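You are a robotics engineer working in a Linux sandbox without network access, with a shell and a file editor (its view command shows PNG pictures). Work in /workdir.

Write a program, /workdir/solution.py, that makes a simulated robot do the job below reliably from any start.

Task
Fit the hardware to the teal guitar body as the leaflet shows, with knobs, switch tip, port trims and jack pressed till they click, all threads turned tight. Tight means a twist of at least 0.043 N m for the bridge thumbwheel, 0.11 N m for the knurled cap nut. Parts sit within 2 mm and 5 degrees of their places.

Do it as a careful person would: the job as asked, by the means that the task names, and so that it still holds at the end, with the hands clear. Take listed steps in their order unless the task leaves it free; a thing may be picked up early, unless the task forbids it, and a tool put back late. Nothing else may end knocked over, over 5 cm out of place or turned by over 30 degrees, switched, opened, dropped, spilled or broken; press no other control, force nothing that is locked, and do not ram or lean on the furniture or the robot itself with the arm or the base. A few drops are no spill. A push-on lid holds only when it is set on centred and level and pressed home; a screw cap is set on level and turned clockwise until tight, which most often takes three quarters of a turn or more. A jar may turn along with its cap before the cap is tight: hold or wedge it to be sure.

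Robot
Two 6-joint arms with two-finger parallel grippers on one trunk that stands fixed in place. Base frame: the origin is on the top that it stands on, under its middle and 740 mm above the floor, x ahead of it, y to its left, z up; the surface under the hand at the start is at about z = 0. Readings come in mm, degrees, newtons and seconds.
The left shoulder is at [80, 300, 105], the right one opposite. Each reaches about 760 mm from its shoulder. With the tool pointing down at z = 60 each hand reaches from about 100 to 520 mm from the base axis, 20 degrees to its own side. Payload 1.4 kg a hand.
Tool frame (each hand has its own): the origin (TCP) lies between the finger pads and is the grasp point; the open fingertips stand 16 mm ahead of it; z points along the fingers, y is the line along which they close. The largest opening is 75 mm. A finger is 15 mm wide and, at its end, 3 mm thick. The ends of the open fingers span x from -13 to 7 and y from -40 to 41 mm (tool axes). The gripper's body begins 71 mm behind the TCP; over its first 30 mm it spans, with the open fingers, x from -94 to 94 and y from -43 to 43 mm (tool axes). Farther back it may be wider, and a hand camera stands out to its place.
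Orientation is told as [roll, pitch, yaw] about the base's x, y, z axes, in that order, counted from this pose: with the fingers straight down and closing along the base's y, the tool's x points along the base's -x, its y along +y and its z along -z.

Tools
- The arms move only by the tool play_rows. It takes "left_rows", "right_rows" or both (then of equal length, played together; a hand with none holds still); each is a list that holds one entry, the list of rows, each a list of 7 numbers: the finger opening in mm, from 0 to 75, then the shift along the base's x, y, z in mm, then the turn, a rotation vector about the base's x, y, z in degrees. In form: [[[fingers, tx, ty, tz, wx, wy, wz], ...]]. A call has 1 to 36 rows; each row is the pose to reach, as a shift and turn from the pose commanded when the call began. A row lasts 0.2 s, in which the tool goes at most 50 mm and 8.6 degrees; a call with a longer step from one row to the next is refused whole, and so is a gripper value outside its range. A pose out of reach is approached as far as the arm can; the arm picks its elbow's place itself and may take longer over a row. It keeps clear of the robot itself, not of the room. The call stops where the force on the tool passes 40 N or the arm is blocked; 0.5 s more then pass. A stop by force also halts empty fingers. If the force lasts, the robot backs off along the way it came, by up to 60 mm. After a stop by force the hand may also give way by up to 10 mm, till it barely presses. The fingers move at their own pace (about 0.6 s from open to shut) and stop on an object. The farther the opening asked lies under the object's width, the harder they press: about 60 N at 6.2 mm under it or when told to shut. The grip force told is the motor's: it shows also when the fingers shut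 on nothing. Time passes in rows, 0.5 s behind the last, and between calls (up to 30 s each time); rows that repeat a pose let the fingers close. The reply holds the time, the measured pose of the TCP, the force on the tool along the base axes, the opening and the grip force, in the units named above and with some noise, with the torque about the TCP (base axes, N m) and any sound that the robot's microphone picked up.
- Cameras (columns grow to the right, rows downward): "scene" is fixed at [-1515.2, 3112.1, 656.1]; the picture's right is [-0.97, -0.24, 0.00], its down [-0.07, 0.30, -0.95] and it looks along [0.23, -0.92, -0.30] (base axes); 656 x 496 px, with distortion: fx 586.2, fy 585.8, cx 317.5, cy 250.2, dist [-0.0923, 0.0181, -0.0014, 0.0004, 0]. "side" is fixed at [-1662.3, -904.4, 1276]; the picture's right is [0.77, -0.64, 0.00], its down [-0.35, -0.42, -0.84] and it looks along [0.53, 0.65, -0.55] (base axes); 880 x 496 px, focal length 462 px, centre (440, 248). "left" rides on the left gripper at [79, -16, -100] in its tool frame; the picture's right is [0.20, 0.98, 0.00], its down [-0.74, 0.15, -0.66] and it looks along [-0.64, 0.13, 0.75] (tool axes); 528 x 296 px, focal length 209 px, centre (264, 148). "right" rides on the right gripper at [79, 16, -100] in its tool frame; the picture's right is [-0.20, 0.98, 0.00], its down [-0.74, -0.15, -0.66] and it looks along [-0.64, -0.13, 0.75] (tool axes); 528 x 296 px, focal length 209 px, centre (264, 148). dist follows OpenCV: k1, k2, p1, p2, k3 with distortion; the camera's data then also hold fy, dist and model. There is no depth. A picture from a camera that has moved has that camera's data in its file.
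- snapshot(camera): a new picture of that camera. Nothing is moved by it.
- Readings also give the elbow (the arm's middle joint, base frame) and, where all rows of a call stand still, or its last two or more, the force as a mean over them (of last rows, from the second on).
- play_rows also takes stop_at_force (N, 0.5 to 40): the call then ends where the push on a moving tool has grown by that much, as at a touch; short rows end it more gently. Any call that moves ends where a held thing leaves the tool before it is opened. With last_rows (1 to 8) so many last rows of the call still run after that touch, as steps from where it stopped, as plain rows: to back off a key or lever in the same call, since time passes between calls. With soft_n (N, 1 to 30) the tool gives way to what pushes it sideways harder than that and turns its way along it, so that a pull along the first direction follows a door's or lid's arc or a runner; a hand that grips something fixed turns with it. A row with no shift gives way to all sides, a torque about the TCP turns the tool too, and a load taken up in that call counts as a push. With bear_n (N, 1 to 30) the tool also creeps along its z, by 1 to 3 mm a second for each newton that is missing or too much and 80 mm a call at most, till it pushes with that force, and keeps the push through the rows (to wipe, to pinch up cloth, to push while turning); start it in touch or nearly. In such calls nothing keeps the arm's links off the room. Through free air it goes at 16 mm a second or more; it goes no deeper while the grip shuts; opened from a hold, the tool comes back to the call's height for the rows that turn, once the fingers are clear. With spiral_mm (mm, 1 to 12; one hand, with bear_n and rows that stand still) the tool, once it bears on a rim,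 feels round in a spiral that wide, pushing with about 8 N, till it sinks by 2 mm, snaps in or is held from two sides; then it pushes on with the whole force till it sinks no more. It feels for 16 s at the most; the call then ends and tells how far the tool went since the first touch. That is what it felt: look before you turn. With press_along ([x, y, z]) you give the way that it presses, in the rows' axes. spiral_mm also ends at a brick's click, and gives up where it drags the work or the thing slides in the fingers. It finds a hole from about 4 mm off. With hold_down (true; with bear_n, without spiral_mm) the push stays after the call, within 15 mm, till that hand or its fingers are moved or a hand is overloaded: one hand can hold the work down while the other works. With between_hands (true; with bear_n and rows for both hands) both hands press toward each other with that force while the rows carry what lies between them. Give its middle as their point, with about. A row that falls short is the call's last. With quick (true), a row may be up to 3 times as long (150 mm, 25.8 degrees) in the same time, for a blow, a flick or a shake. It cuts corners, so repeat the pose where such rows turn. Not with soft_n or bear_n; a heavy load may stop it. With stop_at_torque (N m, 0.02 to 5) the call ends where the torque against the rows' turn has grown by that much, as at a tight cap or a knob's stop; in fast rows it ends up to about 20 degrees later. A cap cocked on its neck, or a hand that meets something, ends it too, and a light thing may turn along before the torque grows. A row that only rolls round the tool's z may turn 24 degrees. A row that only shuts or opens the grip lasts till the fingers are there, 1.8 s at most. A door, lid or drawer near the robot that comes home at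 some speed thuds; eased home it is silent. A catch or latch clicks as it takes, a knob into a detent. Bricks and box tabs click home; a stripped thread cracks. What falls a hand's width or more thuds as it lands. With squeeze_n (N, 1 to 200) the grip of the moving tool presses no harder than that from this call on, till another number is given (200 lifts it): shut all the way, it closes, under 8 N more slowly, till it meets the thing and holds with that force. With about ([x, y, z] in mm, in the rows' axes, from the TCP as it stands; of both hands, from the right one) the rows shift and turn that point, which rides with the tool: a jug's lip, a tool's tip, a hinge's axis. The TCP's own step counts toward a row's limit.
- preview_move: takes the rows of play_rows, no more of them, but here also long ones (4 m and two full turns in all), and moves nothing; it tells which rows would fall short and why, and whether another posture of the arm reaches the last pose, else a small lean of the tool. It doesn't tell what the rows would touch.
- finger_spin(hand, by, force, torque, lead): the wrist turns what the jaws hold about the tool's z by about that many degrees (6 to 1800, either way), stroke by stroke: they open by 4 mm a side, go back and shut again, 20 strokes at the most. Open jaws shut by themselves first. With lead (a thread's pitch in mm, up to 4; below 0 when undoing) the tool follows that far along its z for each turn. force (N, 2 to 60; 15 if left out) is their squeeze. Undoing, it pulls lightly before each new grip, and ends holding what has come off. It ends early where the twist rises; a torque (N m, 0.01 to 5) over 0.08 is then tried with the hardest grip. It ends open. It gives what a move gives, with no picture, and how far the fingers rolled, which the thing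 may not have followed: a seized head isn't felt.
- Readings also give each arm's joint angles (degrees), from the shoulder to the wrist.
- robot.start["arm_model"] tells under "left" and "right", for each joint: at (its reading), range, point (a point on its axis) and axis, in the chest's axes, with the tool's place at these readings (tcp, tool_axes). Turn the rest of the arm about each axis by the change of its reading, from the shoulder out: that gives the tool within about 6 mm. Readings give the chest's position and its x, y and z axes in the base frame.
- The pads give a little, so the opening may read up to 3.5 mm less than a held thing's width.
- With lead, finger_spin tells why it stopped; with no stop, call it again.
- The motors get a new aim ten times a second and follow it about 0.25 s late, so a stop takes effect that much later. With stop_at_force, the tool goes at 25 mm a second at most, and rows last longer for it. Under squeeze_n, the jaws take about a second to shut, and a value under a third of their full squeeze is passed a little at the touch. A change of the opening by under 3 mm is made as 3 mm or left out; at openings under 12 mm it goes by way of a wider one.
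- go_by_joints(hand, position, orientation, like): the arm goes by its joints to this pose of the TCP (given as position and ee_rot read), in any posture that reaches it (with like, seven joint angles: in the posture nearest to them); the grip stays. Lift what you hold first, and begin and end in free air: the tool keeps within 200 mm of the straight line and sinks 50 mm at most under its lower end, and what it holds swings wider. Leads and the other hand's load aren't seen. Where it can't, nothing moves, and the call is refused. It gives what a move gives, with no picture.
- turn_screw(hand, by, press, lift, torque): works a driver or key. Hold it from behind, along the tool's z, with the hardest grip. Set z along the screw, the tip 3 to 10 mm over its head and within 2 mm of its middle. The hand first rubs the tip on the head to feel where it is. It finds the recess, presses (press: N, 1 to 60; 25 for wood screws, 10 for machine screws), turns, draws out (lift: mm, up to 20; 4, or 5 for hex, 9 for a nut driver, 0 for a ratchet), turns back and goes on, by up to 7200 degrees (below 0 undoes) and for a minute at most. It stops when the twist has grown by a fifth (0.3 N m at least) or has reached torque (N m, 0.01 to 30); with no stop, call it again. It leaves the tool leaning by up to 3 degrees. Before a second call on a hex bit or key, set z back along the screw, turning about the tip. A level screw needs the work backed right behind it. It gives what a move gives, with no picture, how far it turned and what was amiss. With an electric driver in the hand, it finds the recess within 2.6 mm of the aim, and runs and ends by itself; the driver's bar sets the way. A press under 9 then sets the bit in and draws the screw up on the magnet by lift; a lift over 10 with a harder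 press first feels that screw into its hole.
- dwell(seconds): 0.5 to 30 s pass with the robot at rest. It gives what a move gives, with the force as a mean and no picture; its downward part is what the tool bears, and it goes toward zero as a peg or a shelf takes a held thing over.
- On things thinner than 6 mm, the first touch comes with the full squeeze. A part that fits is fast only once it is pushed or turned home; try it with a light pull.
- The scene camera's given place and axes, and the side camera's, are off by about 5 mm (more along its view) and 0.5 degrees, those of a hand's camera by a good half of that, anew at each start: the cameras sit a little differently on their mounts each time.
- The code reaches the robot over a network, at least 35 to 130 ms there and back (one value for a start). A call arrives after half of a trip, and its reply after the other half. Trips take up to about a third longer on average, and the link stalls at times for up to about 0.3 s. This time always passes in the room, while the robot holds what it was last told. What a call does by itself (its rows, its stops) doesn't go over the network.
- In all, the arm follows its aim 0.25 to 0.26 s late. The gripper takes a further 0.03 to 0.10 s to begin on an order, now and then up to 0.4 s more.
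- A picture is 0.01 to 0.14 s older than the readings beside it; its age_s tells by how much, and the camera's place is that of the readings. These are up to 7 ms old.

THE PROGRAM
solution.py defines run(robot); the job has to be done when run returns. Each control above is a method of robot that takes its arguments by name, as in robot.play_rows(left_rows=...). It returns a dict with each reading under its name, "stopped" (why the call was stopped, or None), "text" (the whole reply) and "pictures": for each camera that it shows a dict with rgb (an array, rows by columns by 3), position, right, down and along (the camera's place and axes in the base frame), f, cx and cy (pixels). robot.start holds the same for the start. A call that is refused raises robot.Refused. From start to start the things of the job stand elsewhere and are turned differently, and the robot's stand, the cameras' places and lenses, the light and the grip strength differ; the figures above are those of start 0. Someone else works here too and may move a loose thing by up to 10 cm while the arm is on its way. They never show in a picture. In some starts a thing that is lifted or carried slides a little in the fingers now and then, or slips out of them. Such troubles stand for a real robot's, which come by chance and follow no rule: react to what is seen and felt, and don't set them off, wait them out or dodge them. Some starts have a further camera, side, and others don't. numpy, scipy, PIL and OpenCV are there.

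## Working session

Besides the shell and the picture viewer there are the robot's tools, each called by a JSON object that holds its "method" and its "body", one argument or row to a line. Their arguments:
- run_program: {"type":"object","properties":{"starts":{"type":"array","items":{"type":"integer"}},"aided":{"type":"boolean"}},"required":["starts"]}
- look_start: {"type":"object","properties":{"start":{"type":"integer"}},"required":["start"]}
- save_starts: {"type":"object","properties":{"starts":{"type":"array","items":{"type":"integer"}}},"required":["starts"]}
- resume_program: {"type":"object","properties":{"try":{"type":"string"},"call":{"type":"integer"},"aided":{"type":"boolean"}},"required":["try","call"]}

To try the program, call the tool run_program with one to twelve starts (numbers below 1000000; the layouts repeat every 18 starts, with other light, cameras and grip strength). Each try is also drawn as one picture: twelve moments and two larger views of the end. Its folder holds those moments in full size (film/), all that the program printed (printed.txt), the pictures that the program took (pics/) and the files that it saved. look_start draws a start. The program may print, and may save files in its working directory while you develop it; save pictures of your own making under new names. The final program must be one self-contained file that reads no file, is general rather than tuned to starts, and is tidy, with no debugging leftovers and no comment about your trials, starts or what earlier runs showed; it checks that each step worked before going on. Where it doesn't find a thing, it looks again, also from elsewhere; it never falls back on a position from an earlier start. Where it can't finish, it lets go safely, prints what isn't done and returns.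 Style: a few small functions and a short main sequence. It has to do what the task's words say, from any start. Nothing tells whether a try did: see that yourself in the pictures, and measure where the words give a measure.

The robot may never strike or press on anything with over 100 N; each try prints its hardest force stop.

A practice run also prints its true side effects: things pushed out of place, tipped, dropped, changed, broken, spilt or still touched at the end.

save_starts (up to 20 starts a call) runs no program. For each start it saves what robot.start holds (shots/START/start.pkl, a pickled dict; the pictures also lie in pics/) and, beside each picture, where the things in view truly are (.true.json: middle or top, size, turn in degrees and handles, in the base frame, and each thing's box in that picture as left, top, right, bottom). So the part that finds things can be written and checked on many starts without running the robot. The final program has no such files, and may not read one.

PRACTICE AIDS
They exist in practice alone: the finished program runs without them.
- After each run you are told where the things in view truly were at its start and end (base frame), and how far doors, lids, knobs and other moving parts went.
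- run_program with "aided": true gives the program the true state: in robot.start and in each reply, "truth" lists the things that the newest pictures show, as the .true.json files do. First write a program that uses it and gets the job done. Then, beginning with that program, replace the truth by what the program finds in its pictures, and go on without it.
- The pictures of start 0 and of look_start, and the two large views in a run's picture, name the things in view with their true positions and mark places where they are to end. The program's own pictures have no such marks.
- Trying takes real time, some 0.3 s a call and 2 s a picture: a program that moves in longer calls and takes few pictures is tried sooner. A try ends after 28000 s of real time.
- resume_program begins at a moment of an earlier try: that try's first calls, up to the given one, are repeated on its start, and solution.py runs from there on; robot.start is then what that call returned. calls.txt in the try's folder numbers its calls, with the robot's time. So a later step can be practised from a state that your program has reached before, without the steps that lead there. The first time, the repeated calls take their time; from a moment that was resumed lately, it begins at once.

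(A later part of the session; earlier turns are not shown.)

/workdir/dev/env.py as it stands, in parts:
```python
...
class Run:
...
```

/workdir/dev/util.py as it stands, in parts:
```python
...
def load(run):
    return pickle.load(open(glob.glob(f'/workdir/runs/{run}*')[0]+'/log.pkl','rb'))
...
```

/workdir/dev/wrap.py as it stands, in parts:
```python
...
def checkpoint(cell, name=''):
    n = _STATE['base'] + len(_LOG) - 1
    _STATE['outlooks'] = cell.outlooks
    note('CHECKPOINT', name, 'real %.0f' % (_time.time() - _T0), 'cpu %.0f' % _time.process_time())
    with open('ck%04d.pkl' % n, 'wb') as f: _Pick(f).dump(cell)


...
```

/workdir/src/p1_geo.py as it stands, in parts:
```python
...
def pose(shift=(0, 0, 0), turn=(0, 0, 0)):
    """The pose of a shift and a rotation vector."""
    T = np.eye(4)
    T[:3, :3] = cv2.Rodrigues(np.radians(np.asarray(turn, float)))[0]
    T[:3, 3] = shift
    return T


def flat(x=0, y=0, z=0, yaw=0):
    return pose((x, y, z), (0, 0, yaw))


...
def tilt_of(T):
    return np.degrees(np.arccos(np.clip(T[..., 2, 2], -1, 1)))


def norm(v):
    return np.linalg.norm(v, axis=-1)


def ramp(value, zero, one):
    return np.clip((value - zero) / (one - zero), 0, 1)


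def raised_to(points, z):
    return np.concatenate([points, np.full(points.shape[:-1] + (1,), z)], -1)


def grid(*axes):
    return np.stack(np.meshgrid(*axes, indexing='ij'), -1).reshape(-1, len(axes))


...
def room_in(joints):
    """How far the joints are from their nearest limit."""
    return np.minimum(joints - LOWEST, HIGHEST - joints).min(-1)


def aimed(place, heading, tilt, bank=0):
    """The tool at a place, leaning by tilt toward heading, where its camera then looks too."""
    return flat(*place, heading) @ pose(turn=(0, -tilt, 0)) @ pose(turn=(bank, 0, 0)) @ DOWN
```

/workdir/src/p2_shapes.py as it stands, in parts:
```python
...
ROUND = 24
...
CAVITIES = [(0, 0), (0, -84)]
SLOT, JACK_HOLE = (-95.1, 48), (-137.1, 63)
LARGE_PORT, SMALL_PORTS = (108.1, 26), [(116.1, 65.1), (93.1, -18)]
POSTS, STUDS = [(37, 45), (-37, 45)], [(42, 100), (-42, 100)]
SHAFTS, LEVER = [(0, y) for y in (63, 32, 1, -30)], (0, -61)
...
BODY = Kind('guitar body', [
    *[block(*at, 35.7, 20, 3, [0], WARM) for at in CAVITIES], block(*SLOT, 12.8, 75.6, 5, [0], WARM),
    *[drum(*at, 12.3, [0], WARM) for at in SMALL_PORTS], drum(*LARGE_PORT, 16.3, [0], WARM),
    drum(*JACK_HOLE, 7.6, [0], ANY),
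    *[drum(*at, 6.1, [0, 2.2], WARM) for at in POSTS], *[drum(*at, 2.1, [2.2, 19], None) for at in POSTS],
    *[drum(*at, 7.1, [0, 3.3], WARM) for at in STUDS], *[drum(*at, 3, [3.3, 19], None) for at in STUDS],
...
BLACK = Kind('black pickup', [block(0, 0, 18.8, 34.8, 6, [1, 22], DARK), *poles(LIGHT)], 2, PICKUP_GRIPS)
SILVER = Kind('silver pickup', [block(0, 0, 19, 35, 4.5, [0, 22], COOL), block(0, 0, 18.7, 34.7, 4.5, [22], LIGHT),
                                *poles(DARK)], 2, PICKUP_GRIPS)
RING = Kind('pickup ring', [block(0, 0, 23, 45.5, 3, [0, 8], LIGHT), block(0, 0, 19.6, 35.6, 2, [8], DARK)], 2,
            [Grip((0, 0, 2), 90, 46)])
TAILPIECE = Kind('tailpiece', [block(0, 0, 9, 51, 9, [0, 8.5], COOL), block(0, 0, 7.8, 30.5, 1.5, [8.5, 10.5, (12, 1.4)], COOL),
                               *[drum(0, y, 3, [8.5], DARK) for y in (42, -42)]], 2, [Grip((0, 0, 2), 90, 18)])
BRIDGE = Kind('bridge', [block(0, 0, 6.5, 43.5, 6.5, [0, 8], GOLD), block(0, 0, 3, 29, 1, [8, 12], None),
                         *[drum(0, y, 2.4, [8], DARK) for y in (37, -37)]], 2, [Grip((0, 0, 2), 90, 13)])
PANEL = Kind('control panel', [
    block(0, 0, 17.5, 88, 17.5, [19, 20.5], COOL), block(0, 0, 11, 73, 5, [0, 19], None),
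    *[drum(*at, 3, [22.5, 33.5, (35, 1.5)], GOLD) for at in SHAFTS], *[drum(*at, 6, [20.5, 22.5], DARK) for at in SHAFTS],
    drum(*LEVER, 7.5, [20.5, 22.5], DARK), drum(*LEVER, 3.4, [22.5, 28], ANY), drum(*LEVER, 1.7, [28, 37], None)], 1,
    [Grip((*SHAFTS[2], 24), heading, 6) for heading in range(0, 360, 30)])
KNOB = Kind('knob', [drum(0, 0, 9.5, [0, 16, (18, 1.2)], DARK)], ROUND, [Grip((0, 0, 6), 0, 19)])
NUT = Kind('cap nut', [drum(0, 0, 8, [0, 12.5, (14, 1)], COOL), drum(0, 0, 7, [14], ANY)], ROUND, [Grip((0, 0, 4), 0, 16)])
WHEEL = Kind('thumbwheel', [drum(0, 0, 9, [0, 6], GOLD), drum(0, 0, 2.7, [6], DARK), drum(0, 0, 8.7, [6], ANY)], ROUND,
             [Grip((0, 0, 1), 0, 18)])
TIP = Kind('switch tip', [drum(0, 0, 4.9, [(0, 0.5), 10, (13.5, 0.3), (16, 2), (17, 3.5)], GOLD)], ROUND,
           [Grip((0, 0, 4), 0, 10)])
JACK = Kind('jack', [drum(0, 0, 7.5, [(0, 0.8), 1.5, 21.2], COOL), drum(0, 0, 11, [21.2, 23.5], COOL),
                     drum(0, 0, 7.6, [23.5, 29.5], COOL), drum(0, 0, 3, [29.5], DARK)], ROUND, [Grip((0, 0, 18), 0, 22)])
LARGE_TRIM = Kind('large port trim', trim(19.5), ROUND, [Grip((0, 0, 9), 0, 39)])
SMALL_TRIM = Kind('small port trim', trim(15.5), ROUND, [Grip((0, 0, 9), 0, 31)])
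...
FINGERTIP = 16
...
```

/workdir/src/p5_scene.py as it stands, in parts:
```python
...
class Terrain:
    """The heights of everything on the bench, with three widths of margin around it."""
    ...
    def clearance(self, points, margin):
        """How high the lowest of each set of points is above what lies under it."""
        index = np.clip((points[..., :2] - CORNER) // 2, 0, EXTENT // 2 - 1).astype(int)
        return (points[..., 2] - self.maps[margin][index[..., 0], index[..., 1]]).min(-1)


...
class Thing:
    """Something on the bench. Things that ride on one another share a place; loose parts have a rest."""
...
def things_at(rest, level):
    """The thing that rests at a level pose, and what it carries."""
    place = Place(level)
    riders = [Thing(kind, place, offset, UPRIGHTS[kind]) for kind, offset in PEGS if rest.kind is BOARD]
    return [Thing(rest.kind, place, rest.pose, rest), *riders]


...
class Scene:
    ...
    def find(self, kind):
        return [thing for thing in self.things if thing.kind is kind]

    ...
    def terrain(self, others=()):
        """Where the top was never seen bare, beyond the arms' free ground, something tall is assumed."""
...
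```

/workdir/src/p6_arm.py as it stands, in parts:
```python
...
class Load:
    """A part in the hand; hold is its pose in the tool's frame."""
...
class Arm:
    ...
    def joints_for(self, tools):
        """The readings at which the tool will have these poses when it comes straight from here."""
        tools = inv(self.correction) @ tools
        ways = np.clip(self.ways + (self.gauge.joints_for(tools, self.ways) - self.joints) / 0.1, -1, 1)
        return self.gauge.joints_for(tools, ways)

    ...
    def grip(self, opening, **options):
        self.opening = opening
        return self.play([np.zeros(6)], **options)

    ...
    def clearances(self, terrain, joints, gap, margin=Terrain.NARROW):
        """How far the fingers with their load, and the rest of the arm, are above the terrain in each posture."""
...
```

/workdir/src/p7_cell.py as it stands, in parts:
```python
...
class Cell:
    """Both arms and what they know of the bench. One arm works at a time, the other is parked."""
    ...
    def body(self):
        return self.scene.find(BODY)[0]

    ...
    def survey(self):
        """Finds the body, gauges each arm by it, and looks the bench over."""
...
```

```bash
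cd /workdir && cat src/p6_arm.py src/p7_cell.py src/p9_main.py
```

```text
# ------------------------------------------------------------------------------------ the arms

def read_pose(reply, name):
    T = flat(*reply[name + '_position'])
    T[:3, :3] = Rotation.from_euler('xyz', reply[name + '_ee_rot'], degrees=True).as_matrix()
    return T @ DOWN


def camera_pose(picture):
    T = flat(*picture['position'])
    T[:3, :3] = Rotation.from_matrix(np.array([picture[axis] for axis in ('right', 'down', 'along')]).T).as_matrix()
    return T


@dataclass
class Load:
    """A part in the hand; hold is its pose in the tool's frame."""
    kind: Kind
    hold: np.ndarray
    width: float


class Arm:
    """One arm. All poses that it takes and gives are true ones, as far as the gauge and the last look tell."""

    def __init__(self, robot, name):
        self.robot, self.name, self.side = robot, name, 1 if name == 'left' else -1
        mount = inv(read_pose(robot.start, name)) @ camera_pose(robot.start['pictures'][name])
        self.gauge = Gauge(SHOULDERS[name], mount)
        self.joints, self.ways, self.correction = np.zeros(6), np.zeros(6), np.eye(4)
        self.opening, self.load, self.cast = 75, None, np.array([4.75, 0, 0])
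        self.take(robot.start)

    def take(self, reply):
        self.reading, self.gap = read_pose(reply, self.name), reply[self.name + '_finger_gap']
        self.force = np.array(reply[self.name + '_ft_force'])
        self.went_by(solve_joints(inv(self.gauge.shoulder) @ self.reading))

    def went_by(self, joints):
        """Follows which side of its play each joint is on."""
        self.ways, self.joints = np.clip(self.ways + (joints - self.joints) / 0.1, -1, 1), joints

    @property
    def tool(self):
        return self.correction @ self.gauge.frames(self.joints, self.ways)[-1, 0]

    @property
    def camera(self):
        return self.tool @ self.gauge.mount

    @property
    def part(self):
        return self.tool @ self.load.hold

    def view(self):
        """A new picture, with the hand itself left out."""
        view = View(self.robot.snapshot(camera=self.name)['pictures'][self.name], self.camera)
        if len(self.gauge.finger_sightings) < 8 and not self.load:
            self.see_fingers(view)
        view = view.behind([(hand_shape(self.gap), self.tool)], 2 if self.gauge.finger_sightings else 8)
        self.cast = view.balance(self.cast)
        return view

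    def see_fingers(self, view):
        """Learns how the camera sits on the hand."""
        model = [(hand_shape(self.gap), self.tool)]
        match = fit(view, model, view.camera, (3, 3, 5, 0.3, 0.3, 0.3), (9, 6, 4, 3, 2, 1.5))
        note('fingers', match.support, match.count, twist(inv(view.camera) @ match.move @ view.camera))  # dev
        if match.support > 0.5:
            self.gauge.finger_sightings.append((inv(match.move @ self.tool) @ view.camera, self.gauge.weight(match)))
            adjust([self.gauge], 3)
            view.camera = self.camera

    def play(self, steps, **options):
        """Plays shifts and turns from where the tool is; gives the reply."""
        rows = [[float(self.opening), *map(float, step)] for step in steps]
        try:
            reply = self.robot.play_rows(**{self.name + '_rows': [rows]}, **options)
        except self.robot.Refused as refusal:
            raise Trouble(f'a move was refused: {refusal}') from refusal
        self.take(reply)
        return reply

    def steps_by(self, path):
        return [step_to(self.reading, T) for T in self.gauge.shoulder @ chain(path)[-1]]

    def joints_for(self, tools):
        """The readings at which the tool will have these poses when it comes straight from here."""
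        tools = inv(self.correction) @ tools
        ways = np.clip(self.ways + (self.gauge.joints_for(tools, self.ways) - self.joints) / 0.1, -1, 1)
        return self.gauge.joints_for(tools, ways)

    def reach(self, tool, pace=12, **options):
        """Goes straight to a pose, by pace mm a row; gives the reply."""
        joints = self.joints_for(tool)
        if room_in(joints)[0] < -1.5:
            raise Trouble('a pose is out of reach')
        step = self.steps_by(joints)[0]
        count = int(min(max(norm(step[:3]) / pace, norm(step[3:]) / 5), 34)) + 1
        return self.play([step * min(k / count, 1) for k in range(1, count + 2)], **options)

    def settle(self, tool, tolerance=0.5, tries=5):
        """Goes to a pose and corrects till it is there."""
        for _ in range(tries):
            miss = step_to(self.tool, tool)
            if norm(miss * (1, 1, 0.6, 0.6, 0.6, 0.6)) < tolerance:
                break
            self.check(self.reach(tool))

    def grip(self, opening, **options):
        self.opening = opening
        return self.play([np.zeros(6)], **options)

    def check(self, reply):
        if reply['stopped']:
            raise Trouble(f"the {self.name} arm was stopped: {reply['stopped']}")

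    def above(self, joints, height):
        """The posture higher up: straight up where the arm can, else by its shoulder."""
        tool = self.gauge.frames(joints)[-1, 0]
        straight = self.gauge.joints_for(flat(z=height) @ tool)[0]
        lift = np.degrees(height / norm(tool[:2, 3] - self.gauge.shoulder[:2, 3]))
        return straight if room_in(straight) > 2 else joints - (0, lift, 0, 0, 0, 0)

    def clearances(self, terrain, joints, gap, margin=Terrain.NARROW):
        """How far the fingers with their load, and the rest of the arm, are above the terrain in each posture."""
        frames = self.gauge.frames(joints)
        fingers = finger_points(gap)
        if self.load:
            fingers = np.vstack([fingers, carry(self.load.hold, self.load.kind.points[::3])])
        links = np.concatenate([carry(frames[2], np.linspace(0, (245, 0, 60), 7)), carry(frames[4], [(0, 0, 0)])], 1)
        return (terrain.clearance(carry(frames[-1], fingers), margin),
                np.minimum(terrain.clearance(carry(frames[-1], palm_points(-16 * self.side)), Terrain.WIDE),
                           terrain.clearance(links, Terrain.VERY_WIDE) - 40))

    def path_to(self, terrain, goal, margin=25):
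        """A way by the joints that keeps above the terrain, arching no higher than it has to."""
        along = np.linspace(0, 1, 80)[:, None]
        for lift in (0, 5, 10, 16, 24, 35, 50):
            share = along if lift == 0 else along ** 2 * (3 - 2 * along)
            path = self.joints + share * (goal - self.joints)
            path[:, 1:2] -= lift * np.minimum(1.2 * np.sin(np.pi * along), 1)
            clear = np.minimum(*self.clearances(terrain, path, max(self.gap, self.opening), Terrain.WIDE))
            needed = np.minimum(margin, np.minimum(clear[0] + 150 * along, clear[-1] + 150 * (1 - along)) - 4)[:, 0]
            if (clear >= needed).all() and room_in(path[1:]).min() > -2:
                return path
        raise Trouble('no free way was found')

    def follow(self, path):
        """Moves along rows of joint angles."""
        tools = chain(path)[-1]
        steps = twist(inv(tools[:-1]) @ tools[1:])
        rows = np.r_[0, np.cumsum(np.maximum(norm(steps[:, :3]) / 36, norm(steps[:, 3:]) / 6.8) + 1e-6)]
        count = int(rows[-1]) + 3
        at = np.interp(np.arange(1, count + 1), [0, 2, count - 2, count], [0, 1, rows[-1] - 1, rows[-1]]
                       if count > 4 else np.array([0, 2, count - 2, count]) * rows[-1] / count)
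        path = np.array([np.interp(at, rows, column) for column in path.T]).T
        self.correction = np.eye(4)
        for part in np.array_split(path, count // 23 + 1):
            steps = self.steps_by(part)
            for joints in part[:-1]:
                self.went_by(joints)
            self.check(self.play(steps + steps[-1:]))

    def outlines(self):
        """The arm as solids that the other one has to keep off."""
        frames = self.gauge.frames(self.joints)[:, 0]
        box = grid(*[(-45, 45)] * 3)
        return [carry(frames[-1], np.vstack([palm_points(0), finger_points(75)])),
                *[np.vstack([a[:3, 3] + box, b[:3, 3] + box]) for a, b in zip(frames[1:4], frames[2:5])]]


# ------------------------------------------------------------------------------------ looking around

SURVEY_CELLS = raised_to(grid(np.arange(40, 720, 25), np.arange(-1000, 1001, 25)), 10)


def outlooks(arm, count=900):
    """Tool poses from which to look around, and how well each shows each cell of the bench."""
    random, tools, covers = np.random.default_rng(0), [], []
    view = View(arm.robot.start['pictures'][arm.name], arm.gauge.mount).behind([(hand_shape(75), np.eye(4))], 14)
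    while len(tools) < count:
        swing, radius, z, turn, tilt, bank = random.uniform((-70, 200, 120, -100, -35, -25), (100, 520, 260, 100, 30, 25))
        base = arm.gauge.shoulder @ flat(yaw=swing * arm.side)
        tool = aimed((*carry(base, (radius, 0, 0))[:2], z), swing * arm.side + turn, tilt, bank)
        if room_in(solve_joints(inv(arm.gauge.shoulder) @ tool)) > 8:
            view.camera = tool @ arm.gauge.mount
            rays = SURVEY_CELLS - view.camera[:3, 3]
            shown = view.shows(view.project(SURVEY_CELLS), 22) & (view.depth(SURVEY_CELLS) > 50)
            tools.append(tool)
            covers.append(shown * ramp(norm(rays), 540, 260) * ramp(-rays[:, 2] / norm(rays), 0.3, 0.6))
    return np.array(tools), np.array(covers, np.float32)


class Cell:
    """Both arms and what they know of the bench. One arm works at a time, the other is parked."""

    def __init__(self, robot):
        self.arms = [Arm(robot, name) for name in SHOULDERS]
        self.scene = Scene([arm.gauge for arm in self.arms])
        self.outlooks = {arm: outlooks(arm) for arm in self.arms}
        self.unseen, self.parked = np.ones(len(SURVEY_CELLS)), set()

    @property
    def body(self):
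        return self.scene.find(BODY)[0]

    def terrain(self, arm):
        """What an arm has to keep clear of, with the other one where it is parked."""
        return self.scene.terrain([solid for other in self.parked - {arm} for solid in other.outlines()])

    def park(self, arm):
        if arm not in self.parked:
            arm.follow(arm.path_to(self.terrain(arm), np.array([100 * arm.side, 0, 90, 70, 0, 0])))
            self.parked.add(arm)

    def travel(self, arm, joints):
        for other in self.arms:
            if other is not arm:
                self.park(other)
        self.parked.discard(arm)
        arm.follow(arm.path_to(self.terrain(arm), joints))

    def look(self, arm):
        """Takes a picture and learns all that it shows; gives the view and the places seen."""
        arm.correction = np.eye(4)
        view = arm.view()
        around = view.behind([(arm.load.kind.shape, arm.part)], 5) if arm.load else view
        seen = self.scene.recognise(arm, around)
        self.scene.discover(arm, around, seen)
        view.camera = arm.camera
        note('look', arm.name, arm.joints, arm.gauge.camera_doubt(arm.joints), len(seen))  # dev
        dump(self, arm, view)  # dev
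        return view, seen

    def look_out(self, arm, wanted, least=0):
        """Looks from where most of the wanted cells show, if that is worth more than least; gives the view."""
        tools, covers = self.outlooks[arm]
        joints = arm.gauge.joints_for(tools)
        worth = covers @ wanted
        order = np.argsort(-worth * np.sqrt(arm.gauge.camera_doubt(joints)[1]) / (200 + norm(joints - arm.joints)))[:200]
        clear = np.minimum(*arm.clearances(self.terrain(arm), joints[order], 75, Terrain.WIDE))
        for best in order[(clear > 50) & (room_in(joints[order]) > 3) & (worth[order] > least)][:5]:
            cover, covers[best] = covers[best].copy(), covers[best] * 0.2
            try:
                arm.opening = 75
                self.travel(arm, joints[best])
            except Trouble:
                continue
            view, _ = self.look(arm)
            index = ((SURVEY_CELLS[:, :2] - CORNER) // 10).astype(int)
            self.unseen *= 1 - cover * np.where(self.scene.bare[index[:, 0], index[:, 1]], 0.95, 0.5)
            return view
        return None

    def find_body(self):
        teal = np.zeros(len(SURVEY_CELLS))
        for arm in [self.arms[k // 3 % 2] for k in range(18)]:
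            view = self.look_out(arm, self.unseen * (SURVEY_CELLS[:, 0] > 150) + 20 * teal)
            if self.scene.find(BODY):
                return arm
            if view:
                pixels = view.project(SURVEY_CELLS)
                teal = np.where(view.shows(pixels), view.at(view.teal(), pixels), teal)
        raise Trouble('the guitar body was not found')

    def near(self, point, radius):
        return ramp(norm(SURVEY_CELLS[:, :2] - point[:2]), radius + 25, radius - 25)

    def survey(self):
        """Finds the body, gauges each arm by it, and looks the bench over."""
        first = self.find_body()
        self.unseen[:] = 1
        for arm in sorted(self.arms, key=lambda arm: arm is not first):
            for _ in range(10):
                if sum(sighting[0] is self.body.place for sighting in arm.gauge.sightings) < 5:
                    self.look_out(arm, self.near(self.body.pose[:3, 3], 130))
            own = 0.2 + 0.8 * (SURVEY_CELLS[:, 1] * arm.side > 0)
            for _ in range(16):
                if not self.look_out(arm, self.unseen * own * self.near(self.body.pose[:3, 3], 680), 3):
                    break


def run(robot):
    cell = Cell(robot)
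    cell.survey()
    checkpoint(cell)  # dev
```

```bash
cd /workdir && cat build.py dev/wrap.py dev/env.py dev/t4.py
```

```text
"""build.py final | dev [extra.py] [run:call]"""
import sys,glob,os
parts=sorted(glob.glob('/workdir/src/p*.py'))
src=''.join(open(f).read() for f in parts)
if sys.argv[1]=='final':
    src=''.join(l for l in src.splitlines(True) if not l.rstrip().endswith('# dev'))
else:
    res='RESUME_FILE, RESUME_CALL = None, 0\n'
    for a in sys.argv[2:]:
        if a.endswith('.py'): src+='\n\n'+open(a).read()
        else:
            r,c=a.split(':'); f=glob.glob(f'/workdir/runs/{r}*/ck{int(c):04d}.pkl')[0]
            import base64,zlib
            res='import base64, zlib\nRESUME_FILE, RESUME_CALL = zlib.decompress(base64.b85decode(%r)), %d\n'%(base64.b85encode(zlib.compress(open(f,'rb').read(),9)),int(c))
    src+='\n'+res+open('/workdir/dev/wrap.py').read()
compile(src,'solution.py','exec')
open('/workdir/solution.py','w').write(src); print(len(src.splitlines()),'lines',len(src),'bytes')


# ======== development wrapper
import pickle as _pk, time as _time, os as _os, traceback as _tb, zlib as _zl
_LOG, _TXT, _DUMPS, _T0 = [], [], [], _time.time()
_STATE = dict(base=0, resume=RESUME_FILE)


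def _fmt(v):
    if isinstance(v, np.ndarray): return '[' + ' '.join(_fmt(x) for x in v) + ']'
    if isinstance(v, (float, np.floating)): return '%.2f' % v if abs(v) < 10 else '%.1f' % v
    if isinstance(v, (tuple, list)): return '(' + ' '.join(_fmt(x) for x in v) + ')'
    return str(v)


def note(*a):
    _TXT.append('%d %s' % (_STATE['base'] + len(_LOG) - 1, ' '.join(map(_fmt, a))))


def dump(cell, arm, view, **more):
    things = [(t.kind.name, t.pose, t.rest is not None, None if t.shape is None else min(p.points[:, 2].min() for p in t.shape)) for t in cell.scene.things]
    _DUMPS.append(dict(call=_STATE['base'] + len(_LOG) - 1, arm=arm.name, camera=view.camera, tool=arm.tool, gap=arm.gap, things=things, joints=arm.joints,
                       load=arm.load and (arm.load.kind.name, arm.load.hold), **more))


class _Pick(_pk.Pickler):
    def persistent_id(self, o):
        if isinstance(o, _Robot) or o is _STATE.get('robot'): return ('robot',)
        if isinstance(o, Kind): return ('kind', o.name)
        if isinstance(o, Rest): return ('rest', RESTS.index(o))
        if isinstance(o, type) and o.__name__ in _OWN: return ('class', o.__name__)
        if isinstance(o, dict) and o is _STATE.get('outlooks'): return ('outlooks',)


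class _Unpick(_pk.Unpickler):
    def persistent_load(self, p):
        if p[0] == 'robot': return _STATE['robot']
        if p[0] == 'kind': return next(k for k in globals().values() if isinstance(k, Kind) and k.name == p[1])
        if p[0] == 'rest': return RESTS[p[1]]
        if p[0] == 'class': return globals()[p[1]]


_OWN = [k for k, v in list(globals().items()) if isinstance(v, type) and v.__module__ == Trouble.__module__]


def checkpoint(cell, name=''):
    n = _STATE['base'] + len(_LOG) - 1
    _STATE['outlooks'] = cell.outlooks
    note('CHECKPOINT', name, 'real %.0f' % (_time.time() - _T0), 'cpu %.0f' % _time.process_time())
    with open('ck%04d.pkl' % n, 'wb') as f: _Pick(f).dump(cell)


def restore(path, robot):
    _STATE['robot'] = robot
    import io
    cell = _Unpick(io.BytesIO(path) if isinstance(path, bytes) else open(path, 'rb')).load()
    return cell


class _Robot:
    def __init__(self, robot):
        self._robot, self.start, self.Refused = robot, robot.start, robot.Refused
        self._keep('start', {}, robot.start)

    def _keep(self, name, k, r):
        r = dict(r); r['pictures'] = {c: {a: b for a, b in p.items() if a != 'rgb'} for c, p in r.get('pictures', {}).items()}
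        _LOG.append((name, k, r))
        extra = [l for l in r.get('text', '').split('\n') if name != 'start' and name != 'snapshot' and not l.startswith(('time', 'left_', 'right_', 'chest')) and 'joints allow' not in l]
        if extra: note('TEXT', name, ' | '.join(extra)[:400])

    def __getattr__(self, name):
        def call(**k):
            r = getattr(self._robot, name)(**k)
            self._keep(name, k, r)
            return r
        return call


_run = run


def run(robot):
    import builtins
    def _print(*a):
        note('PRINT', *a); builtins.print(*a)
    globals()['print'] = _print
    try:
        robot = _STATE['robot'] = _Robot(robot)
        if _STATE['resume']:
            _STATE['base'] = RESUME_CALL
            resumed(restore(_STATE['resume'], robot))
        else:
            (globals().get('trial') or _run)(robot)
    except BaseException:
        builtins.print(_tb.format_exc()[-700:]); note(_tb.format_exc())
    finally:
        note('END real %.0f cpu %.0f' % (_time.time() - _T0, _time.process_time()))
        _pk.dump((_STATE['base'], _LOG, _DUMPS), open('log.pkl', 'wb'))
        open('log.txt', 'w').write('\n'.join(_TXT) + '\n')
"""offline environment: execs the sources with the dev wrapper"""
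import sys,glob,pickle,os,time
sys.path.insert(0,'/workdir/dev')
for _f in sorted(glob.glob('/workdir/src/p*.py')): exec(compile(open(_f).read(),_f,'exec'))
RESUME_FILE,RESUME_CALL=None,0
exec(compile(open('/workdir/dev/wrap.py').read(),'/workdir/dev/wrap.py','exec'))
from util import mont
import builtins
np.set_printoptions(precision=2,suppress=True,linewidth=220)
KINDS={k.name:k for k in list(globals().values()) if isinstance(k,Kind)}
TXT=_TXT
def rundir(run): return sorted(glob.glob(f'/workdir/runs/{run}*' if '_' not in run else f'/workdir/runs/{run}'))[0]
class Run:
    def __init__(s,run):
        s.dir=rundir(run); s.base,s.log,s.dumps=pickle.load(open(s.dir+'/log.pkl','rb'))
    def reply(s,call): return s.log[call-s.base][2]
    def picture(s,call,cam=None):
        r=s.reply(call); cam=cam or list(r['pictures'])[0]; p=dict(r['pictures'][cam])
        if not hasattr(s,'files'):
            fs=sorted(glob.glob(f'{s.dir}/pics/*_left.png')+glob.glob(f'{s.dir}/pics/*_right.png'),key=lambda f:int(os.path.basename(f).split('_')[0]))
            s.files=dict(zip([i+s.base for i,l in enumerate(s.log) if l[0]=='snapshot'][::-1],fs[::-1]))
        f=[s.files.get(call,f'{s.dir}/pics/000_{cam}.png')]
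        p['rgb']=np.ascontiguousarray(cv2.imread(f[0])[:,:,::-1]); return p
    def dump(s,call): return [d for d in s.dumps if d['call']==call][-1]
    def view(s,d):
        v=View(s.picture(d['call']),d['camera']).behind([(hand_shape(d['gap']),d['tool'])],2); v.balance(np.array([4.75,0,0])); return v
    def model(s,d):
        m=[(KINDS[n].shape if lv is None else sunk(KINDS[n].shape,lv),T) for n,T,_,lv in sorted(d['things'],key=lambda t:t[0]=='guitar body' or -t[1][2,3]-KINDS[t[0]].height)]
        return ([(KINDS[d['load'][0]].shape,d['tool']@d['load'][1])] if d['load'] else [])+m
    def cell(s,call=None):
        f=sorted(glob.glob(s.dir+'/ck*.pkl'))[-1] if call is None else f'{s.dir}/ck{call:04d}.pkl'
        return restore(f,None)
class Fake:
    """ideal kinematic robot; pictures from a given run's start"""
    class Refused(Exception): pass
    def __init__(s,start): s.start=start; s.r=dict(start)
    def play_rows(s,**k):
        for h in SHOULDERS:
            if h+'_rows' in k:
                T0=read_pose(s.r,h); last=T0; assert len(k[h+'_rows'][0])<=36
                for row in k[h+'_rows'][0]:
                    T=stepped(T0,np.array(row[1:])); d=step_to(last,T); last=T
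                    assert norm(d[:3])<50 and norm(d[3:])<8.6,d
                s.r=dict(s.r); s.r[h+'_position']=T[:3,3]; s.r[h+'_ee_rot']=Rotation.from_matrix((T@inv(DOWN))[:3,:3]).as_euler('xyz',degrees=True); s.r[h+'_finger_gap']=row[0]
        s.r['stopped']=None; return s.r
    def snapshot(s,camera): return s.start
class Replay:
    class Refused(Exception): pass
    def __init__(s,R,at=None):
        s.R=R; s.i=R.base if at is None else at
        s.start=dict(R.reply(s.i)); s.start['pictures']={c:R.picture(s.i,c) for c in s.start['pictures'] if c in SHOULDERS}
        _STATE['base']=s.i; _LOG[:]=[None]
    def __getattr__(s,name):
        def call(**k):
            s.i+=1; _LOG.append(None)
            if s.i-s.R.base>=len(s.R.log): raise EOFError
            n,kk,r=s.R.log[s.i-s.R.base]; assert n==name,(s.i,n,name)
            r=dict(r); r['pictures']={c:s.R.picture(s.i,c) for c in r['pictures']}; return r
        return call
def overlay(view,model,centre=None,half=40,size=300,scale=1,gamma=1):
    im=(255*(np.clip(view.rgb,0,255)/255)**gamma).astype(np.uint8)
    if centre is None: x0,y0,x1,y1=0,0,im.shape[1],im.shape[0]
    else:
        c=view.project(np.array(centre,float)); hp=max(int(half*view.f/max(view.depth(centre),30)),6); scale=size/(2*hp)
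        x0,y0=int(c[0])-hp,int(c[1])-hp;x1,y1=x0+2*hp,y0+2*hp
    M=np.array([[scale,0,-(x0-0.5)*scale-0.5],[0,scale,-(y0-0.5)*scale-0.5]])
    out=cv2.warpAffine(im,M,(int(round((x1-x0)*scale)),int(round((y1-y0)*scale))),flags=cv2.INTER_CUBIC)
    if model:
        P,px,N,t=view.edges(model,spacing=max(5/scale,0.8))
        for (u,v),tt in zip(px,t): cv2.circle(out,(int((u-x0)*scale*8-4),int((v-y0)*scale*8-4)),5,[(255,0,255),(255,0,0),(0,255,0),(0,128,255),(255,255,0),(0,255,255)][tt],-1,cv2.LINE_AA,3)
    return out
SHORT={'open black pickup':'black pickup','covered silver pickup':'silver pickup','pickup ring':'pickup ring','gold bridge':'bridge','silver tailpiece':'tailpiece','control panel':'control panel','black knob':'knob','bridge thumbwheel':'thumbwheel','knurled cap nut':'cap nut','amber switch tip':'switch tip','jack socket':'jack','large port trim':'large port trim','small port trim':'small port trim','teal guitar body':'guitar body','peg board':'peg board'}
def truth_of(R,upto=10**9):
    out=[]
    for i,(n,k,r) in enumerate(R.log[:upto]):
        for t in r.get('truth') or []:
            if t['name'] in SHORT and 'centre' in t and not any(u['k']==SHORT[t['name']] and norm(np.subtract(u['centre'],t['centre']))<6 for u in out): out.append(dict(t,k=SHORT[t['name']]))
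    return out
def reprocess(R,upto=10**9,each=None):
    rp=Replay(R); cell=Cell(rp); TXT.clear()
    for i,(n,k,r) in enumerate(R.log[:upto]):
        if n=='play_rows':
            for a in cell.arms:
                if a.name+'_rows' in k:
                    T0=a.reading
                    for row in k[a.name+'_rows'][0][:-2]: a.went_by(solve_joints(inv(a.gauge.shoulder)@stepped(T0,np.array(row[1:]))))
                    a.take(r)
        if n=='snapshot':
            a=[a for a in cell.arms if a.name==k['camera']][0]; rp.i=i-1; _LOG[:]=[None]*i
            v,seen=cell.look(a)
            if each: each(i,cell,a,v)
    return cell
def compare(cell,truth):
    P=[];Q=[];out=[]
    def mid(t): return carry(t.pose,(8,-10.5,0) if t.kind is BODY else (0,0,t.kind.height/2))[:2]
    for t in cell.scene.things:
        c=[u for u in truth if u['k']==t.kind.name and norm(mid(t)-u['centre'][:2])<45]
        if c: u=min(c,key=lambda u:norm(mid(t)-u['centre'][:2])); P.append(mid(t));Q.append(u['centre'][:2]);out.append(u)
        else: print('   FALSE',t.kind.name,mid(t))
    print('   missing',[(u['k'],u['centre'][:2]) for u in truth if not any(u is o for o in out)])
    P,Q=np.array(P),np.array(Q); A=cv2.estimateAffinePartial2D(P,Q,method=cv2.LMEDS)[0]; s=np.hypot(A[0,0],A[0,1]); e=norm(P@A[:,:2].T+A[:,2]-Q)
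    print('   found',len(P),'of',len(truth),'shift',(Q-P).mean(0),'scale %.4f yaw %.2f'%(s,np.degrees(np.arctan2(A[1,0],A[0,0]))),'err med %.1f max %.1f'%(np.median(e),e.max()),out[e.argmax()]['k'])
from env import *
for run in sys.argv[1:]:
    R=Run(run); t=time.time(); casts=[]
    c=reprocess(R,each=lambda i,c,a,v:casts.append((a.side,*a.cast))); print(run,'%.0f s'%(time.time()-t)); compare(c,truth_of(R)); casts=np.array(casts)
    for a in c.arms:
        E=a.gauge.equations(a.gauge.sightings); print('  ',a.name,len(E),'chi2 pct',np.percentile([m@m for _,m,_ in E] or [0],[50,75,90,100]),a.gauge.camera_doubt(a.joints),'base',a.gauge.state[6],'cast',casts[casts[:,0]==a.side,1:].mean(0),casts[casts[:,0]==a.side,1:].std(0))
    open(f'../tmp/{run}.txt','w').write('\n'.join(TXT))
```

View /workdir/start0/pics/000_side.png

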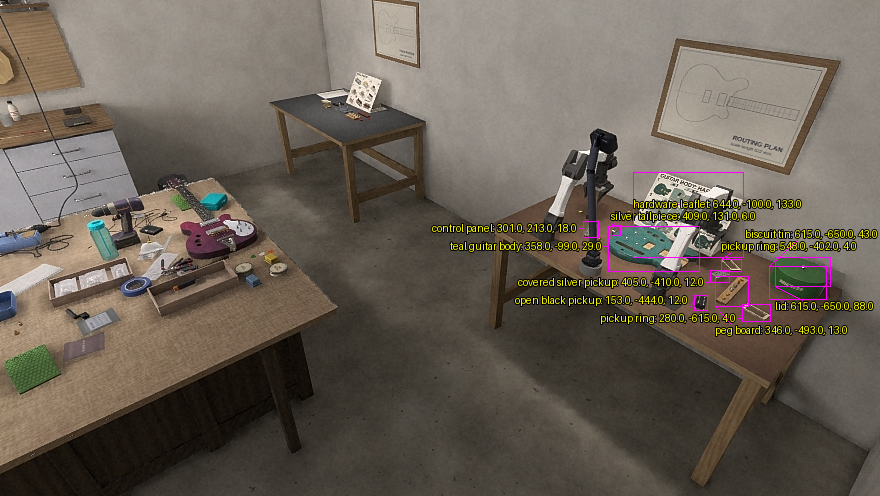

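```bash
cd /workdir && ls runs tmp shots | head -150; cat dev/sfit.py dev/shapefit.py dev/util.py dev/layouts.py
```

```text
runs:
002_start1
003_start0
004_start13
005_start13
005_start2
005_start6
006_start2
006_start9
007_start2
007_start20
008_start2
009_start13
009_start2
009_start7

shots:
0
1
10
11
12
13
14
15
16
17
2
3
4
5
6
7
8
9

tmp:
009_start13.txt
009_start2.txt
009_start7.txt
a.png
b.png
ba.pkl
ba0.pkl
cal.pkl
items.pkl
layouts.pkl
m0.png
m1.png
m2.png
from env import *
_s=open('/workdir/dev/shapefit.py').read().replace('from lab import *',''); exec(_s)
from lab import *
def shapefit(make,params,items,rounds=(3,2,2,1.5,1.5,1.5),cam_sd=(0.5,0.1),free=None,show=True,bias_sd=0.1):
    """params: name->(value, sd). items: list of dict(view, group) ; group: dict(T, sd(6))"""
    names=list(params); p0=np.array([params[k][0] for k in names],float); sd=np.array([params[k][1] for k in names],float); p=p0.copy()
    groups=[]; 
    for it in items:
        if not any(it['group'] is g for g in groups): groups.append(it['group']); it['group']['x']=np.zeros(6); it['group']['T0']=it['group']['T']
        it.setdefault('cam0',it['view'].camera); it.setdefault('c',np.zeros(6))
    n=len(p); N=n+6*len(groups)+1; bias=0
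    for reach in rounds:
        mk=lambda v:make(type('P',(),dict(zip(names,v))))
        shape=mk(p); D=[[(b.points-a.points)/0.01 for a,b in zip(shape,mk(p+0.01*e))] for e in np.eye(n)]
        D=[np.array([d[k] for d in D]) for k in range(len(shape))]
        coded=[Piece(s.points,None if s.tone is None else 100+k,s.solid) for k,s in enumerate(shape)]
        obs=[]
        for it in items:
            v=it['view'];g=it['group'];T=g['T']
            P,px,Nn,code=v.edges([(coded,T)],1.2)
            if len(P)<4: obs.append(None); continue
            k=code-100; tones=np.array([shape[j].tone for j in k])
            off,clear=v.nearest_edges(px,Nn,tones,reach)
            loc=carry(inv(v.camera),P); pull=(np.c_[Nn,-(Nn*loc[:,:2]).sum(1)/loc[:,2]]*v.f/loc[:,2:])@v.camera[:3,:3].T
            J=np.zeros((len(P),N)); Pl=carry(inv(T),P); pl=pull@T[:3,:3]
            for j in set(k):
                m=k==j; near=norm(Pl[m][:,None]-shape[j].points[None]).argmin(1)
                J[m,:n]=np.einsum('pnk,nk->np',D[j][:,near],pl[m])
            gi=n+6*[g is h for h in groups].index(True)
            J[:,gi:gi+6]=np.c_[pl,np.radians(np.cross(Pl,pl))]; J[:,-1]=1
            Jc=-np.c_[pull,np.radians(np.cross(P-v.camera[:3,3],pull))]
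            obs.append((J,Jc,off-bias,clear,k))
        pri=np.r_[sd,np.concatenate([g['sd'] for g in groups]),bias_sd]**-2.0; x=np.r_[p-p0,np.concatenate([g['x'] for g in groups]),bias]
        pc=np.repeat(cam_sd,3)**-2.0; d=np.zeros(N); dc=[np.zeros(6) for _ in items]
        for width in (reach/2,reach/3,reach/4,reach/4):
            H=np.diag(pri);b=-pri*x;st=[]
            for it,o,c in zip(items,obs,dc):
                if o is None: st.append(None); continue
                J,Jc,off,clear,k=o; w=6*clear/(1+((off-J@d-Jc@c)/width)**2)**2
                A=np.linalg.inv(Jc.T@(Jc*w[:,None])+np.diag(pc));B=Jc.T@(J*w[:,None]);gc=Jc.T@(w*off)-pc*it['c']
                H=H+J.T@(J*w[:,None])-B.T@A@B; b=b+J.T@(w*off)-B.T@A@gc; st.append((A,B,gc))
            d=np.linalg.solve(H,b); dc=[np.zeros(6) if s is None else s[0]@(s[2]-s[1]@d) for s in st]
        p+=d[:n];bias+=d[-1]
        for j,g in enumerate(groups): g['x']+=d[n+6*j:n+6*j+6]; g['T']=g['T0']@pose(g['x'][:3],g['x'][3:])
        for it,c in zip(items,dc): it['c']=it['c']+c; it['view'].camera=stepped(it['cam0'],it['c'])
    if show:
        cov=np.sqrt(np.diag(np.linalg.inv(H)))
        print(' '.join(f'{k}={v:.2f}'+(f'(±{c:.1f})' if c>0.15 else '') for k,v,c in zip(names,p,cov)),'bias %.2f'%bias)
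        R=np.concatenate([o[2]-o[0]@d-o[1]@c for o,c in zip(obs,dc) if o]);C=np.concatenate([o[3] for o in obs if o]);K=np.concatenate([o[4] for o in obs if o])
        print(' support/mad per piece:',' '.join(f'{j}:{np.mean(C[K==j]*(abs(R[K==j])<0.8)):.2f}/{np.median(abs(R[K==j])):.2f}' for j in sorted(set(K))))
    return dict(zip(names,p)),mk(p)
import numpy as np, cv2, pickle, glob, os
def load(run):
    return pickle.load(open(glob.glob(f'/workdir/runs/{run}*')[0]+'/log.pkl','rb'))
def pics(L):
    return [(i,c,p) for i,(n,k,r) in enumerate(L) if n=='snapshot' for c,p in r['pictures'].items()]
def mont(ims,cols,path,scale=1,labels=None):
    ims=[cv2.resize(np.ascontiguousarray(im),None,fx=scale,fy=scale,interpolation=cv2.INTER_CUBIC) if scale!=1 else im.copy() for im in ims]
    H=max(i.shape[0] for i in ims);W=max(i.shape[1] for i in ims)
    out=np.zeros((H*((len(ims)+cols-1)//cols),W*cols,3),np.uint8)
    for k,im in enumerate(ims):
        im=np.ascontiguousarray(im)
        if im.ndim==2: im=np.dstack([im]*3)
        if labels is not None: cv2.putText(im,str(labels[k]),(3,14),0,0.5,(255,255,0),1,cv2.LINE_AA)
        out[k//cols*H:k//cols*H+im.shape[0],k%cols*W:k%cols*W+im.shape[1]]=im
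    cv2.imwrite(path,out[:,:,::-1])
def cam_of(p):
    return np.array(p['position'],float),np.array([p['right'],p['down'],p['along']],float).T
def proj(p,X,cam=None):
    t,R=cam or cam_of(p); c=(np.asarray(X,float)-t)@R
    return np.stack([p['cx']+p['f']*c[...,0]/c[...,2],p['cy']+p['f']*c[...,1]/c[...,2]],-1),c[...,2]
def ortho(p,z,x0,x1,y0,y1,res,cam=None):
    xs=np.arange(x1,x0,-res);ys=np.arange(y1,y0,-res)
    X=np.stack(np.broadcast_arrays(xs[:,None],ys[None,:],np.array(z,float)),-1)
    uv,d=proj(p,X,cam); uv=(uv-0.5).astype(np.float32); uv[d<10]=-5
    return cv2.remap(p['rgb'],uv[...,0],uv[...,1],cv2.INTER_CUBIC)
import json,glob,pickle,numpy as np
SHORT={'open black pickup':'black','covered silver pickup':'silver','pickup ring':'ring','gold bridge':'bridge','silver tailpiece':'tailpiece','control panel':'panel','black knob':'knob','bridge thumbwheel':'wheel','knurled cap nut':'nut','amber switch tip':'tip','jack socket':'jack','large port trim':'large','small port trim':'small','teal guitar body':'body'}
def layout(s):
    T=[]
    ls=[json.load(open(f))['things'] for f in sorted(glob.glob(f'/workdir/shots/{s}/pics/*.true.json'))]
    for f in glob.glob(f'/workdir/runs/00[4-6]_start{s}/log.pkl'):
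        ls+=[r['truth'] for n,k,r in pickle.load(open(f,'rb')) if 'truth' in r]
    for l in ls:
        for t in l:
            t=dict(t); t['k']=SHORT.get(t['name'],t['name'])
            if 'centre' in t and not any(u['k']==t['k'] and np.linalg.norm(np.subtract(u['centre'],t['centre']))<5 for u in T): T.append(t)
    return T
if __name__=='__main__':
    A={s:layout(s) for s in range(18)}
    pickle.dump(A,open('/workdir/tmp/layouts.pkl','wb'))
    for s,T in A.items():
        n=sum(t['k'] in SHORT.values() for t in T)
        print(s,n,' '.join(f"{t['k'][:4]}({t['centre'][0]:.0f},{t['centre'][1]:.0f}"+(f",{t['yaw']:.0f})" if t['k'] not in('knob','large','small','nut','tip') else ')') for t in T if t['k'] in SHORT.values() and t['k'] not in('nut',)))
    print(set(t['k'] for T in A.values() for t in T))
```

```bash
cd /workdir && cat > src/p8a_plan.py <<'EOF'


# ------------------------------------------------------------------------------------ planning

TILTS = (0, 7, 14, 21, 28, 34, 39, 43, 47, -10, -20, -28, -35, -41)
NO_WAY = 1e6


@dataclass(eq=False)
class Seat:
    """Where a part goes on its host. It meets the host at entry mm above that, and is let go at release."""
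    kind: Kind
    host: Kind
    offset: np.ndarray
    entry: float
    release: float = 0
    finish: str = None


def turned(T, turns):
    return np.array([T @ flat(yaw=yaw) for yaw in np.arange(turns) * 360 / turns])


def holds_of(rest):
    """The ways to hold a resting part: its poses in the tool's frame, its widths there, and their costs."""
    rows = [(inv(aimed(grip.point, grip.heading, tilt) @ flat(-np.clip(tilt / 4, -4, 4.5), 0, -FINGERTIP)) @ rest.pose,
             grip.width, grip.cost) for grip in rest.grips for tilt in TILTS]
    return map(np.array, zip(*rows))


def costs_of(arm, terrain, parts, holds, gaps):
    """How hard it is for an arm to have a part at each of these poses in each of these holds."""
    tools = parts[:, None] @ inv(holds)
    lean = 180 - tilt_of(tools)
    costs = np.full(lean.shape, NO_WAY)
    for gap in set(gaps):
        index = np.nonzero((gaps == gap) & (lean < 62) & (abs(tools[..., 2, 1]) < 0.2))
        joints = arm.gauge.joints_for(tools[index])
        room = room_in(joints)
        index, joints, room = tuple(np.array(index)[:, room > 1]), joints[room > 1], room[room > 1]
        if len(joints):
            fingers, palm = arm.clearances(terrain, joints, gap, loaded=False)
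            snug = arm.clearances(terrain, joints, gap + 6, loaded=False)[0] < -1.5
            costs[index] = (0.3 * lean[index] + 0.02 * lean[index] ** 2 + 60 * ramp(room, 18, 0) ** 2 + 30 * snug
                            + 40 * ramp(palm, 25, 0) + NO_WAY * ((fingers < -1.5) | (palm < 3)))
    return costs


def opened(width, by):
    return np.minimum(width + by, 75)


def free_spots(terrain, radius):
    """Places on the bench with room for a part of this radius and for the fingers."""
    spots = raised_to(grid(np.arange(60, 500, 36), np.arange(-720, 721, 36)), 0)
    around = raised_to(grid(*[np.linspace(-1, 1, 7)] * 2), 0)
    around = around[norm(around) < 1.1] * (radius + 14)
    return spots[terrain.clearance(spots[:, None] + around, Terrain.WIDE) > -0.5]


@dataclass
class Plan:
    """A move of a part by an arm, from the pose source to the pose target."""
    cost: float
    arm: Arm
    thing: Thing
    source: np.ndarray
    load: Load
    target: np.ndarray
    direct: bool


def plan_move(cell, thing, goal):
    """The easiest move that takes a part to its goal, or else to a spot from where that is easier."""
    kind, rest = thing.kind, thing.rest
    holds, widths, extras = holds_of(rest)
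    sources, goals = turned(thing.pose @ inv(rest.pose), rest.turns) @ rest.pose, turned(goal, kind.turns)
    terrains = {arm: cell.terrain(arm) for arm in cell.arms}
    picks = {arm: costs_of(arm, terrains[arm], sources, holds, opened(widths, 13)) + extras for arm in cell.arms}
    puts = {arm: costs_of(arm, terrains[arm], goals, holds, opened(widths, 9)) * 1.5 for arm in cell.arms}

    def best(arm, targets, costs, direct):
        total = costs + picks[arm].min(0)
        target, hold = np.unravel_index(total.argmin(), total.shape)
        source = sources[picks[arm][:, hold].argmin()]
        return Plan(total.min(), arm, thing, inv(thing.pose) @ source, Load(kind, holds[hold], widths[hold]),
                    targets[target], direct)

    plans = [best(arm, goals, puts[arm], True) for arm in cell.arms]
    if min(plan.cost for plan in plans) > 110:
        spots = free_spots(terrains[cell.arms[0]], kind.radius)
        spots = spots[np.random.default_rng(0).permutation(len(spots))[:110]]
        stops = np.concatenate([turned(flat(*spot), ROUND) @ rest.pose for spot in spots])
        costs = {arm: costs_of(arm, terrains[arm], stops, holds, opened(widths, 13)) for arm in cell.arms}
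        onward = np.min([(costs[arm] + extras + puts[arm].min(0)).min(1) for arm in cell.arms], 0)
        onward = np.tile(onward.reshape(len(spots), rest.turns, -1).min(1), rest.turns).reshape(-1, 1)
        plans += [best(arm, stops, costs[arm] + onward + 60, False) for arm in cell.arms]
    return min(plans, key=lambda plan: plan.cost)
EOF
python3 - <<'EOF'
import re
s=open('/workdir/src/p6_arm.py').read()
s=s.replace("def clearances(self, terrain, joints, gap, margin=Terrain.NARROW):","def clearances(self, terrain, joints, gap, margin=Terrain.NARROW, loaded=True):").replace("        if self.load:\n            fingers = np.vstack","        if self.load and loaded:\n            fingers = np.vstack")
open('/workdir/src/p6_arm.py','w').write(s)
EOF
cat > src/p9_main.py <<'EOF'


SEATS = [
    Seat(BLACK, BODY, flat(*CAVITIES[0], -12, 90), 12), Seat(SILVER, BODY, flat(*CAVITIES[1], -12, 90), 12),
    Seat(RING, BLACK, flat(z=12), 10), Seat(RING, SILVER, flat(z=12), 10),
    Seat(TAILPIECE, BODY, flat(0, STUDS[0][1], 3.3, 90), 15.7),
    *[Seat(NUT, BODY, flat(*at, 11.8), 7.2, 0, 'screw') for at in STUDS],
    *[Seat(WHEEL, BODY, flat(*at, 2.2), 16.8, 0, 'screw') for at in POSTS],
    Seat(BRIDGE, BODY, flat(0, POSTS[0][1], 8.2, 90), 10.8),
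    Seat(PANEL, BODY, flat(*SLOT, -19), 19),
    Seat(TIP, PANEL, flat(*LEVER, 28), 9, 0, 'press'),
    *[Seat(KNOB, PANEL, flat(*at, 23), 12, 0, 'press') for at in SHAFTS],
    Seat(JACK, BODY, flat(*JACK_HOLE, -21.2), 21.2, 6, 'press'),
    Seat(LARGE_TRIM, BODY, flat(*LARGE_PORT, -12), 12, 3.5, 'press'),
    *[Seat(SMALL_TRIM, BODY, flat(*at, -12), 12, 3.5, 'press') for at in SMALL_PORTS]]


def run(robot):
    cell = Cell(robot)
    cell.survey()
    checkpoint(cell)  # dev
EOF
cat > dev/t5.py <<'EOF'
from env import *
R=Run(sys.argv[1]); cell=R.cell()
for a in cell.arms: print(a.name,a.joints,a in cell.parked)
for seat in SEATS:
    host=cell.scene.find(seat.host)[0]; goal=host.pose@seat.offset
    for hop in range(3):
        t=time.time()
        things=[t for t in cell.scene.find(seat.kind) if t.rest]
        if not things: print('none',seat.kind.name); break
        p=min((plan_move(cell,t,goal@flat(z=seat.release)) for t in things),key=lambda p:p.cost)
        T0=p.thing.pose@p.source@inv(p.load.hold); T1=p.target@inv(p.load.hold)
        print(seat.kind.name,p.arm.name,'cost %.0f'%p.cost,'direct' if p.direct else 'RELAY',p.thing.pose[:2,3],p.target[:2,3],'tilts %.0f %.0f'%(180-tilt_of(T0),180-tilt_of(T1)),'room',room_in(p.arm.gauge.joints_for(np.array([T0,T1]))),'%.1fs'%(time.time()-t))
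        cell.scene.things.remove(p.thing)
        if p.direct:
            cell.scene.things.append(Thing(seat.kind,cell.body.place,inv(cell.body.pose)@goal)); break
        cell.scene.things+=things_at(p.thing.rest,p.target@inv(p.thing.rest.pose))
EOF
cd dev && python3 t5.py 009_start7
```

```text
left [100.11 -24.43 124.83  59.9    0.23  -0.48] True
right [ 85.08 -15.34 104.4   76.99 -17.01  64.58] False
black pickup left cost 8 direct [438.22  20.8 ] [344.26 312.46] tilts 7 7 room [19.27 36.89] 0.1s
silver pickup left cost 1000000 direct [592.85 -95.74] [344.17 228.46] tilts 0 0 room [-9.08 29.03] 2.8s
pickup ring left cost 0 direct [119.23  60.19] [344.26 312.46] tilts 0 0 room [40.23 29.5 ] 0.2s
pickup ring left cost 60 direct [ 288.83 -220.27] [344.17 228.46] tilts 28 28 room [21.99 44.63] 0.1s
none tailpiece
cap nut left cost 9 direct [377.76 -94.75] [386.36 412.41] tilts 0 0 room [11.22 22.3 ] 0.1s
none cap nut
thumbwheel left cost 0 direct [253.46 -87.17] [381.3  357.42] tilts 0 0 room [22.69 27.08] 0.1s
none thumbwheel
none bridge
none control panelTraceback (most recent call last):
  File "/workdir/dev/t5.py", line 5, in <module>
    host=cell.scene.find(seat.host)[0]; goal=host.pose@seat.offset
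         ~~~~~~~~~~~~~~~~~~~~~~~~~~^^^
IndexError: list index out of range
```

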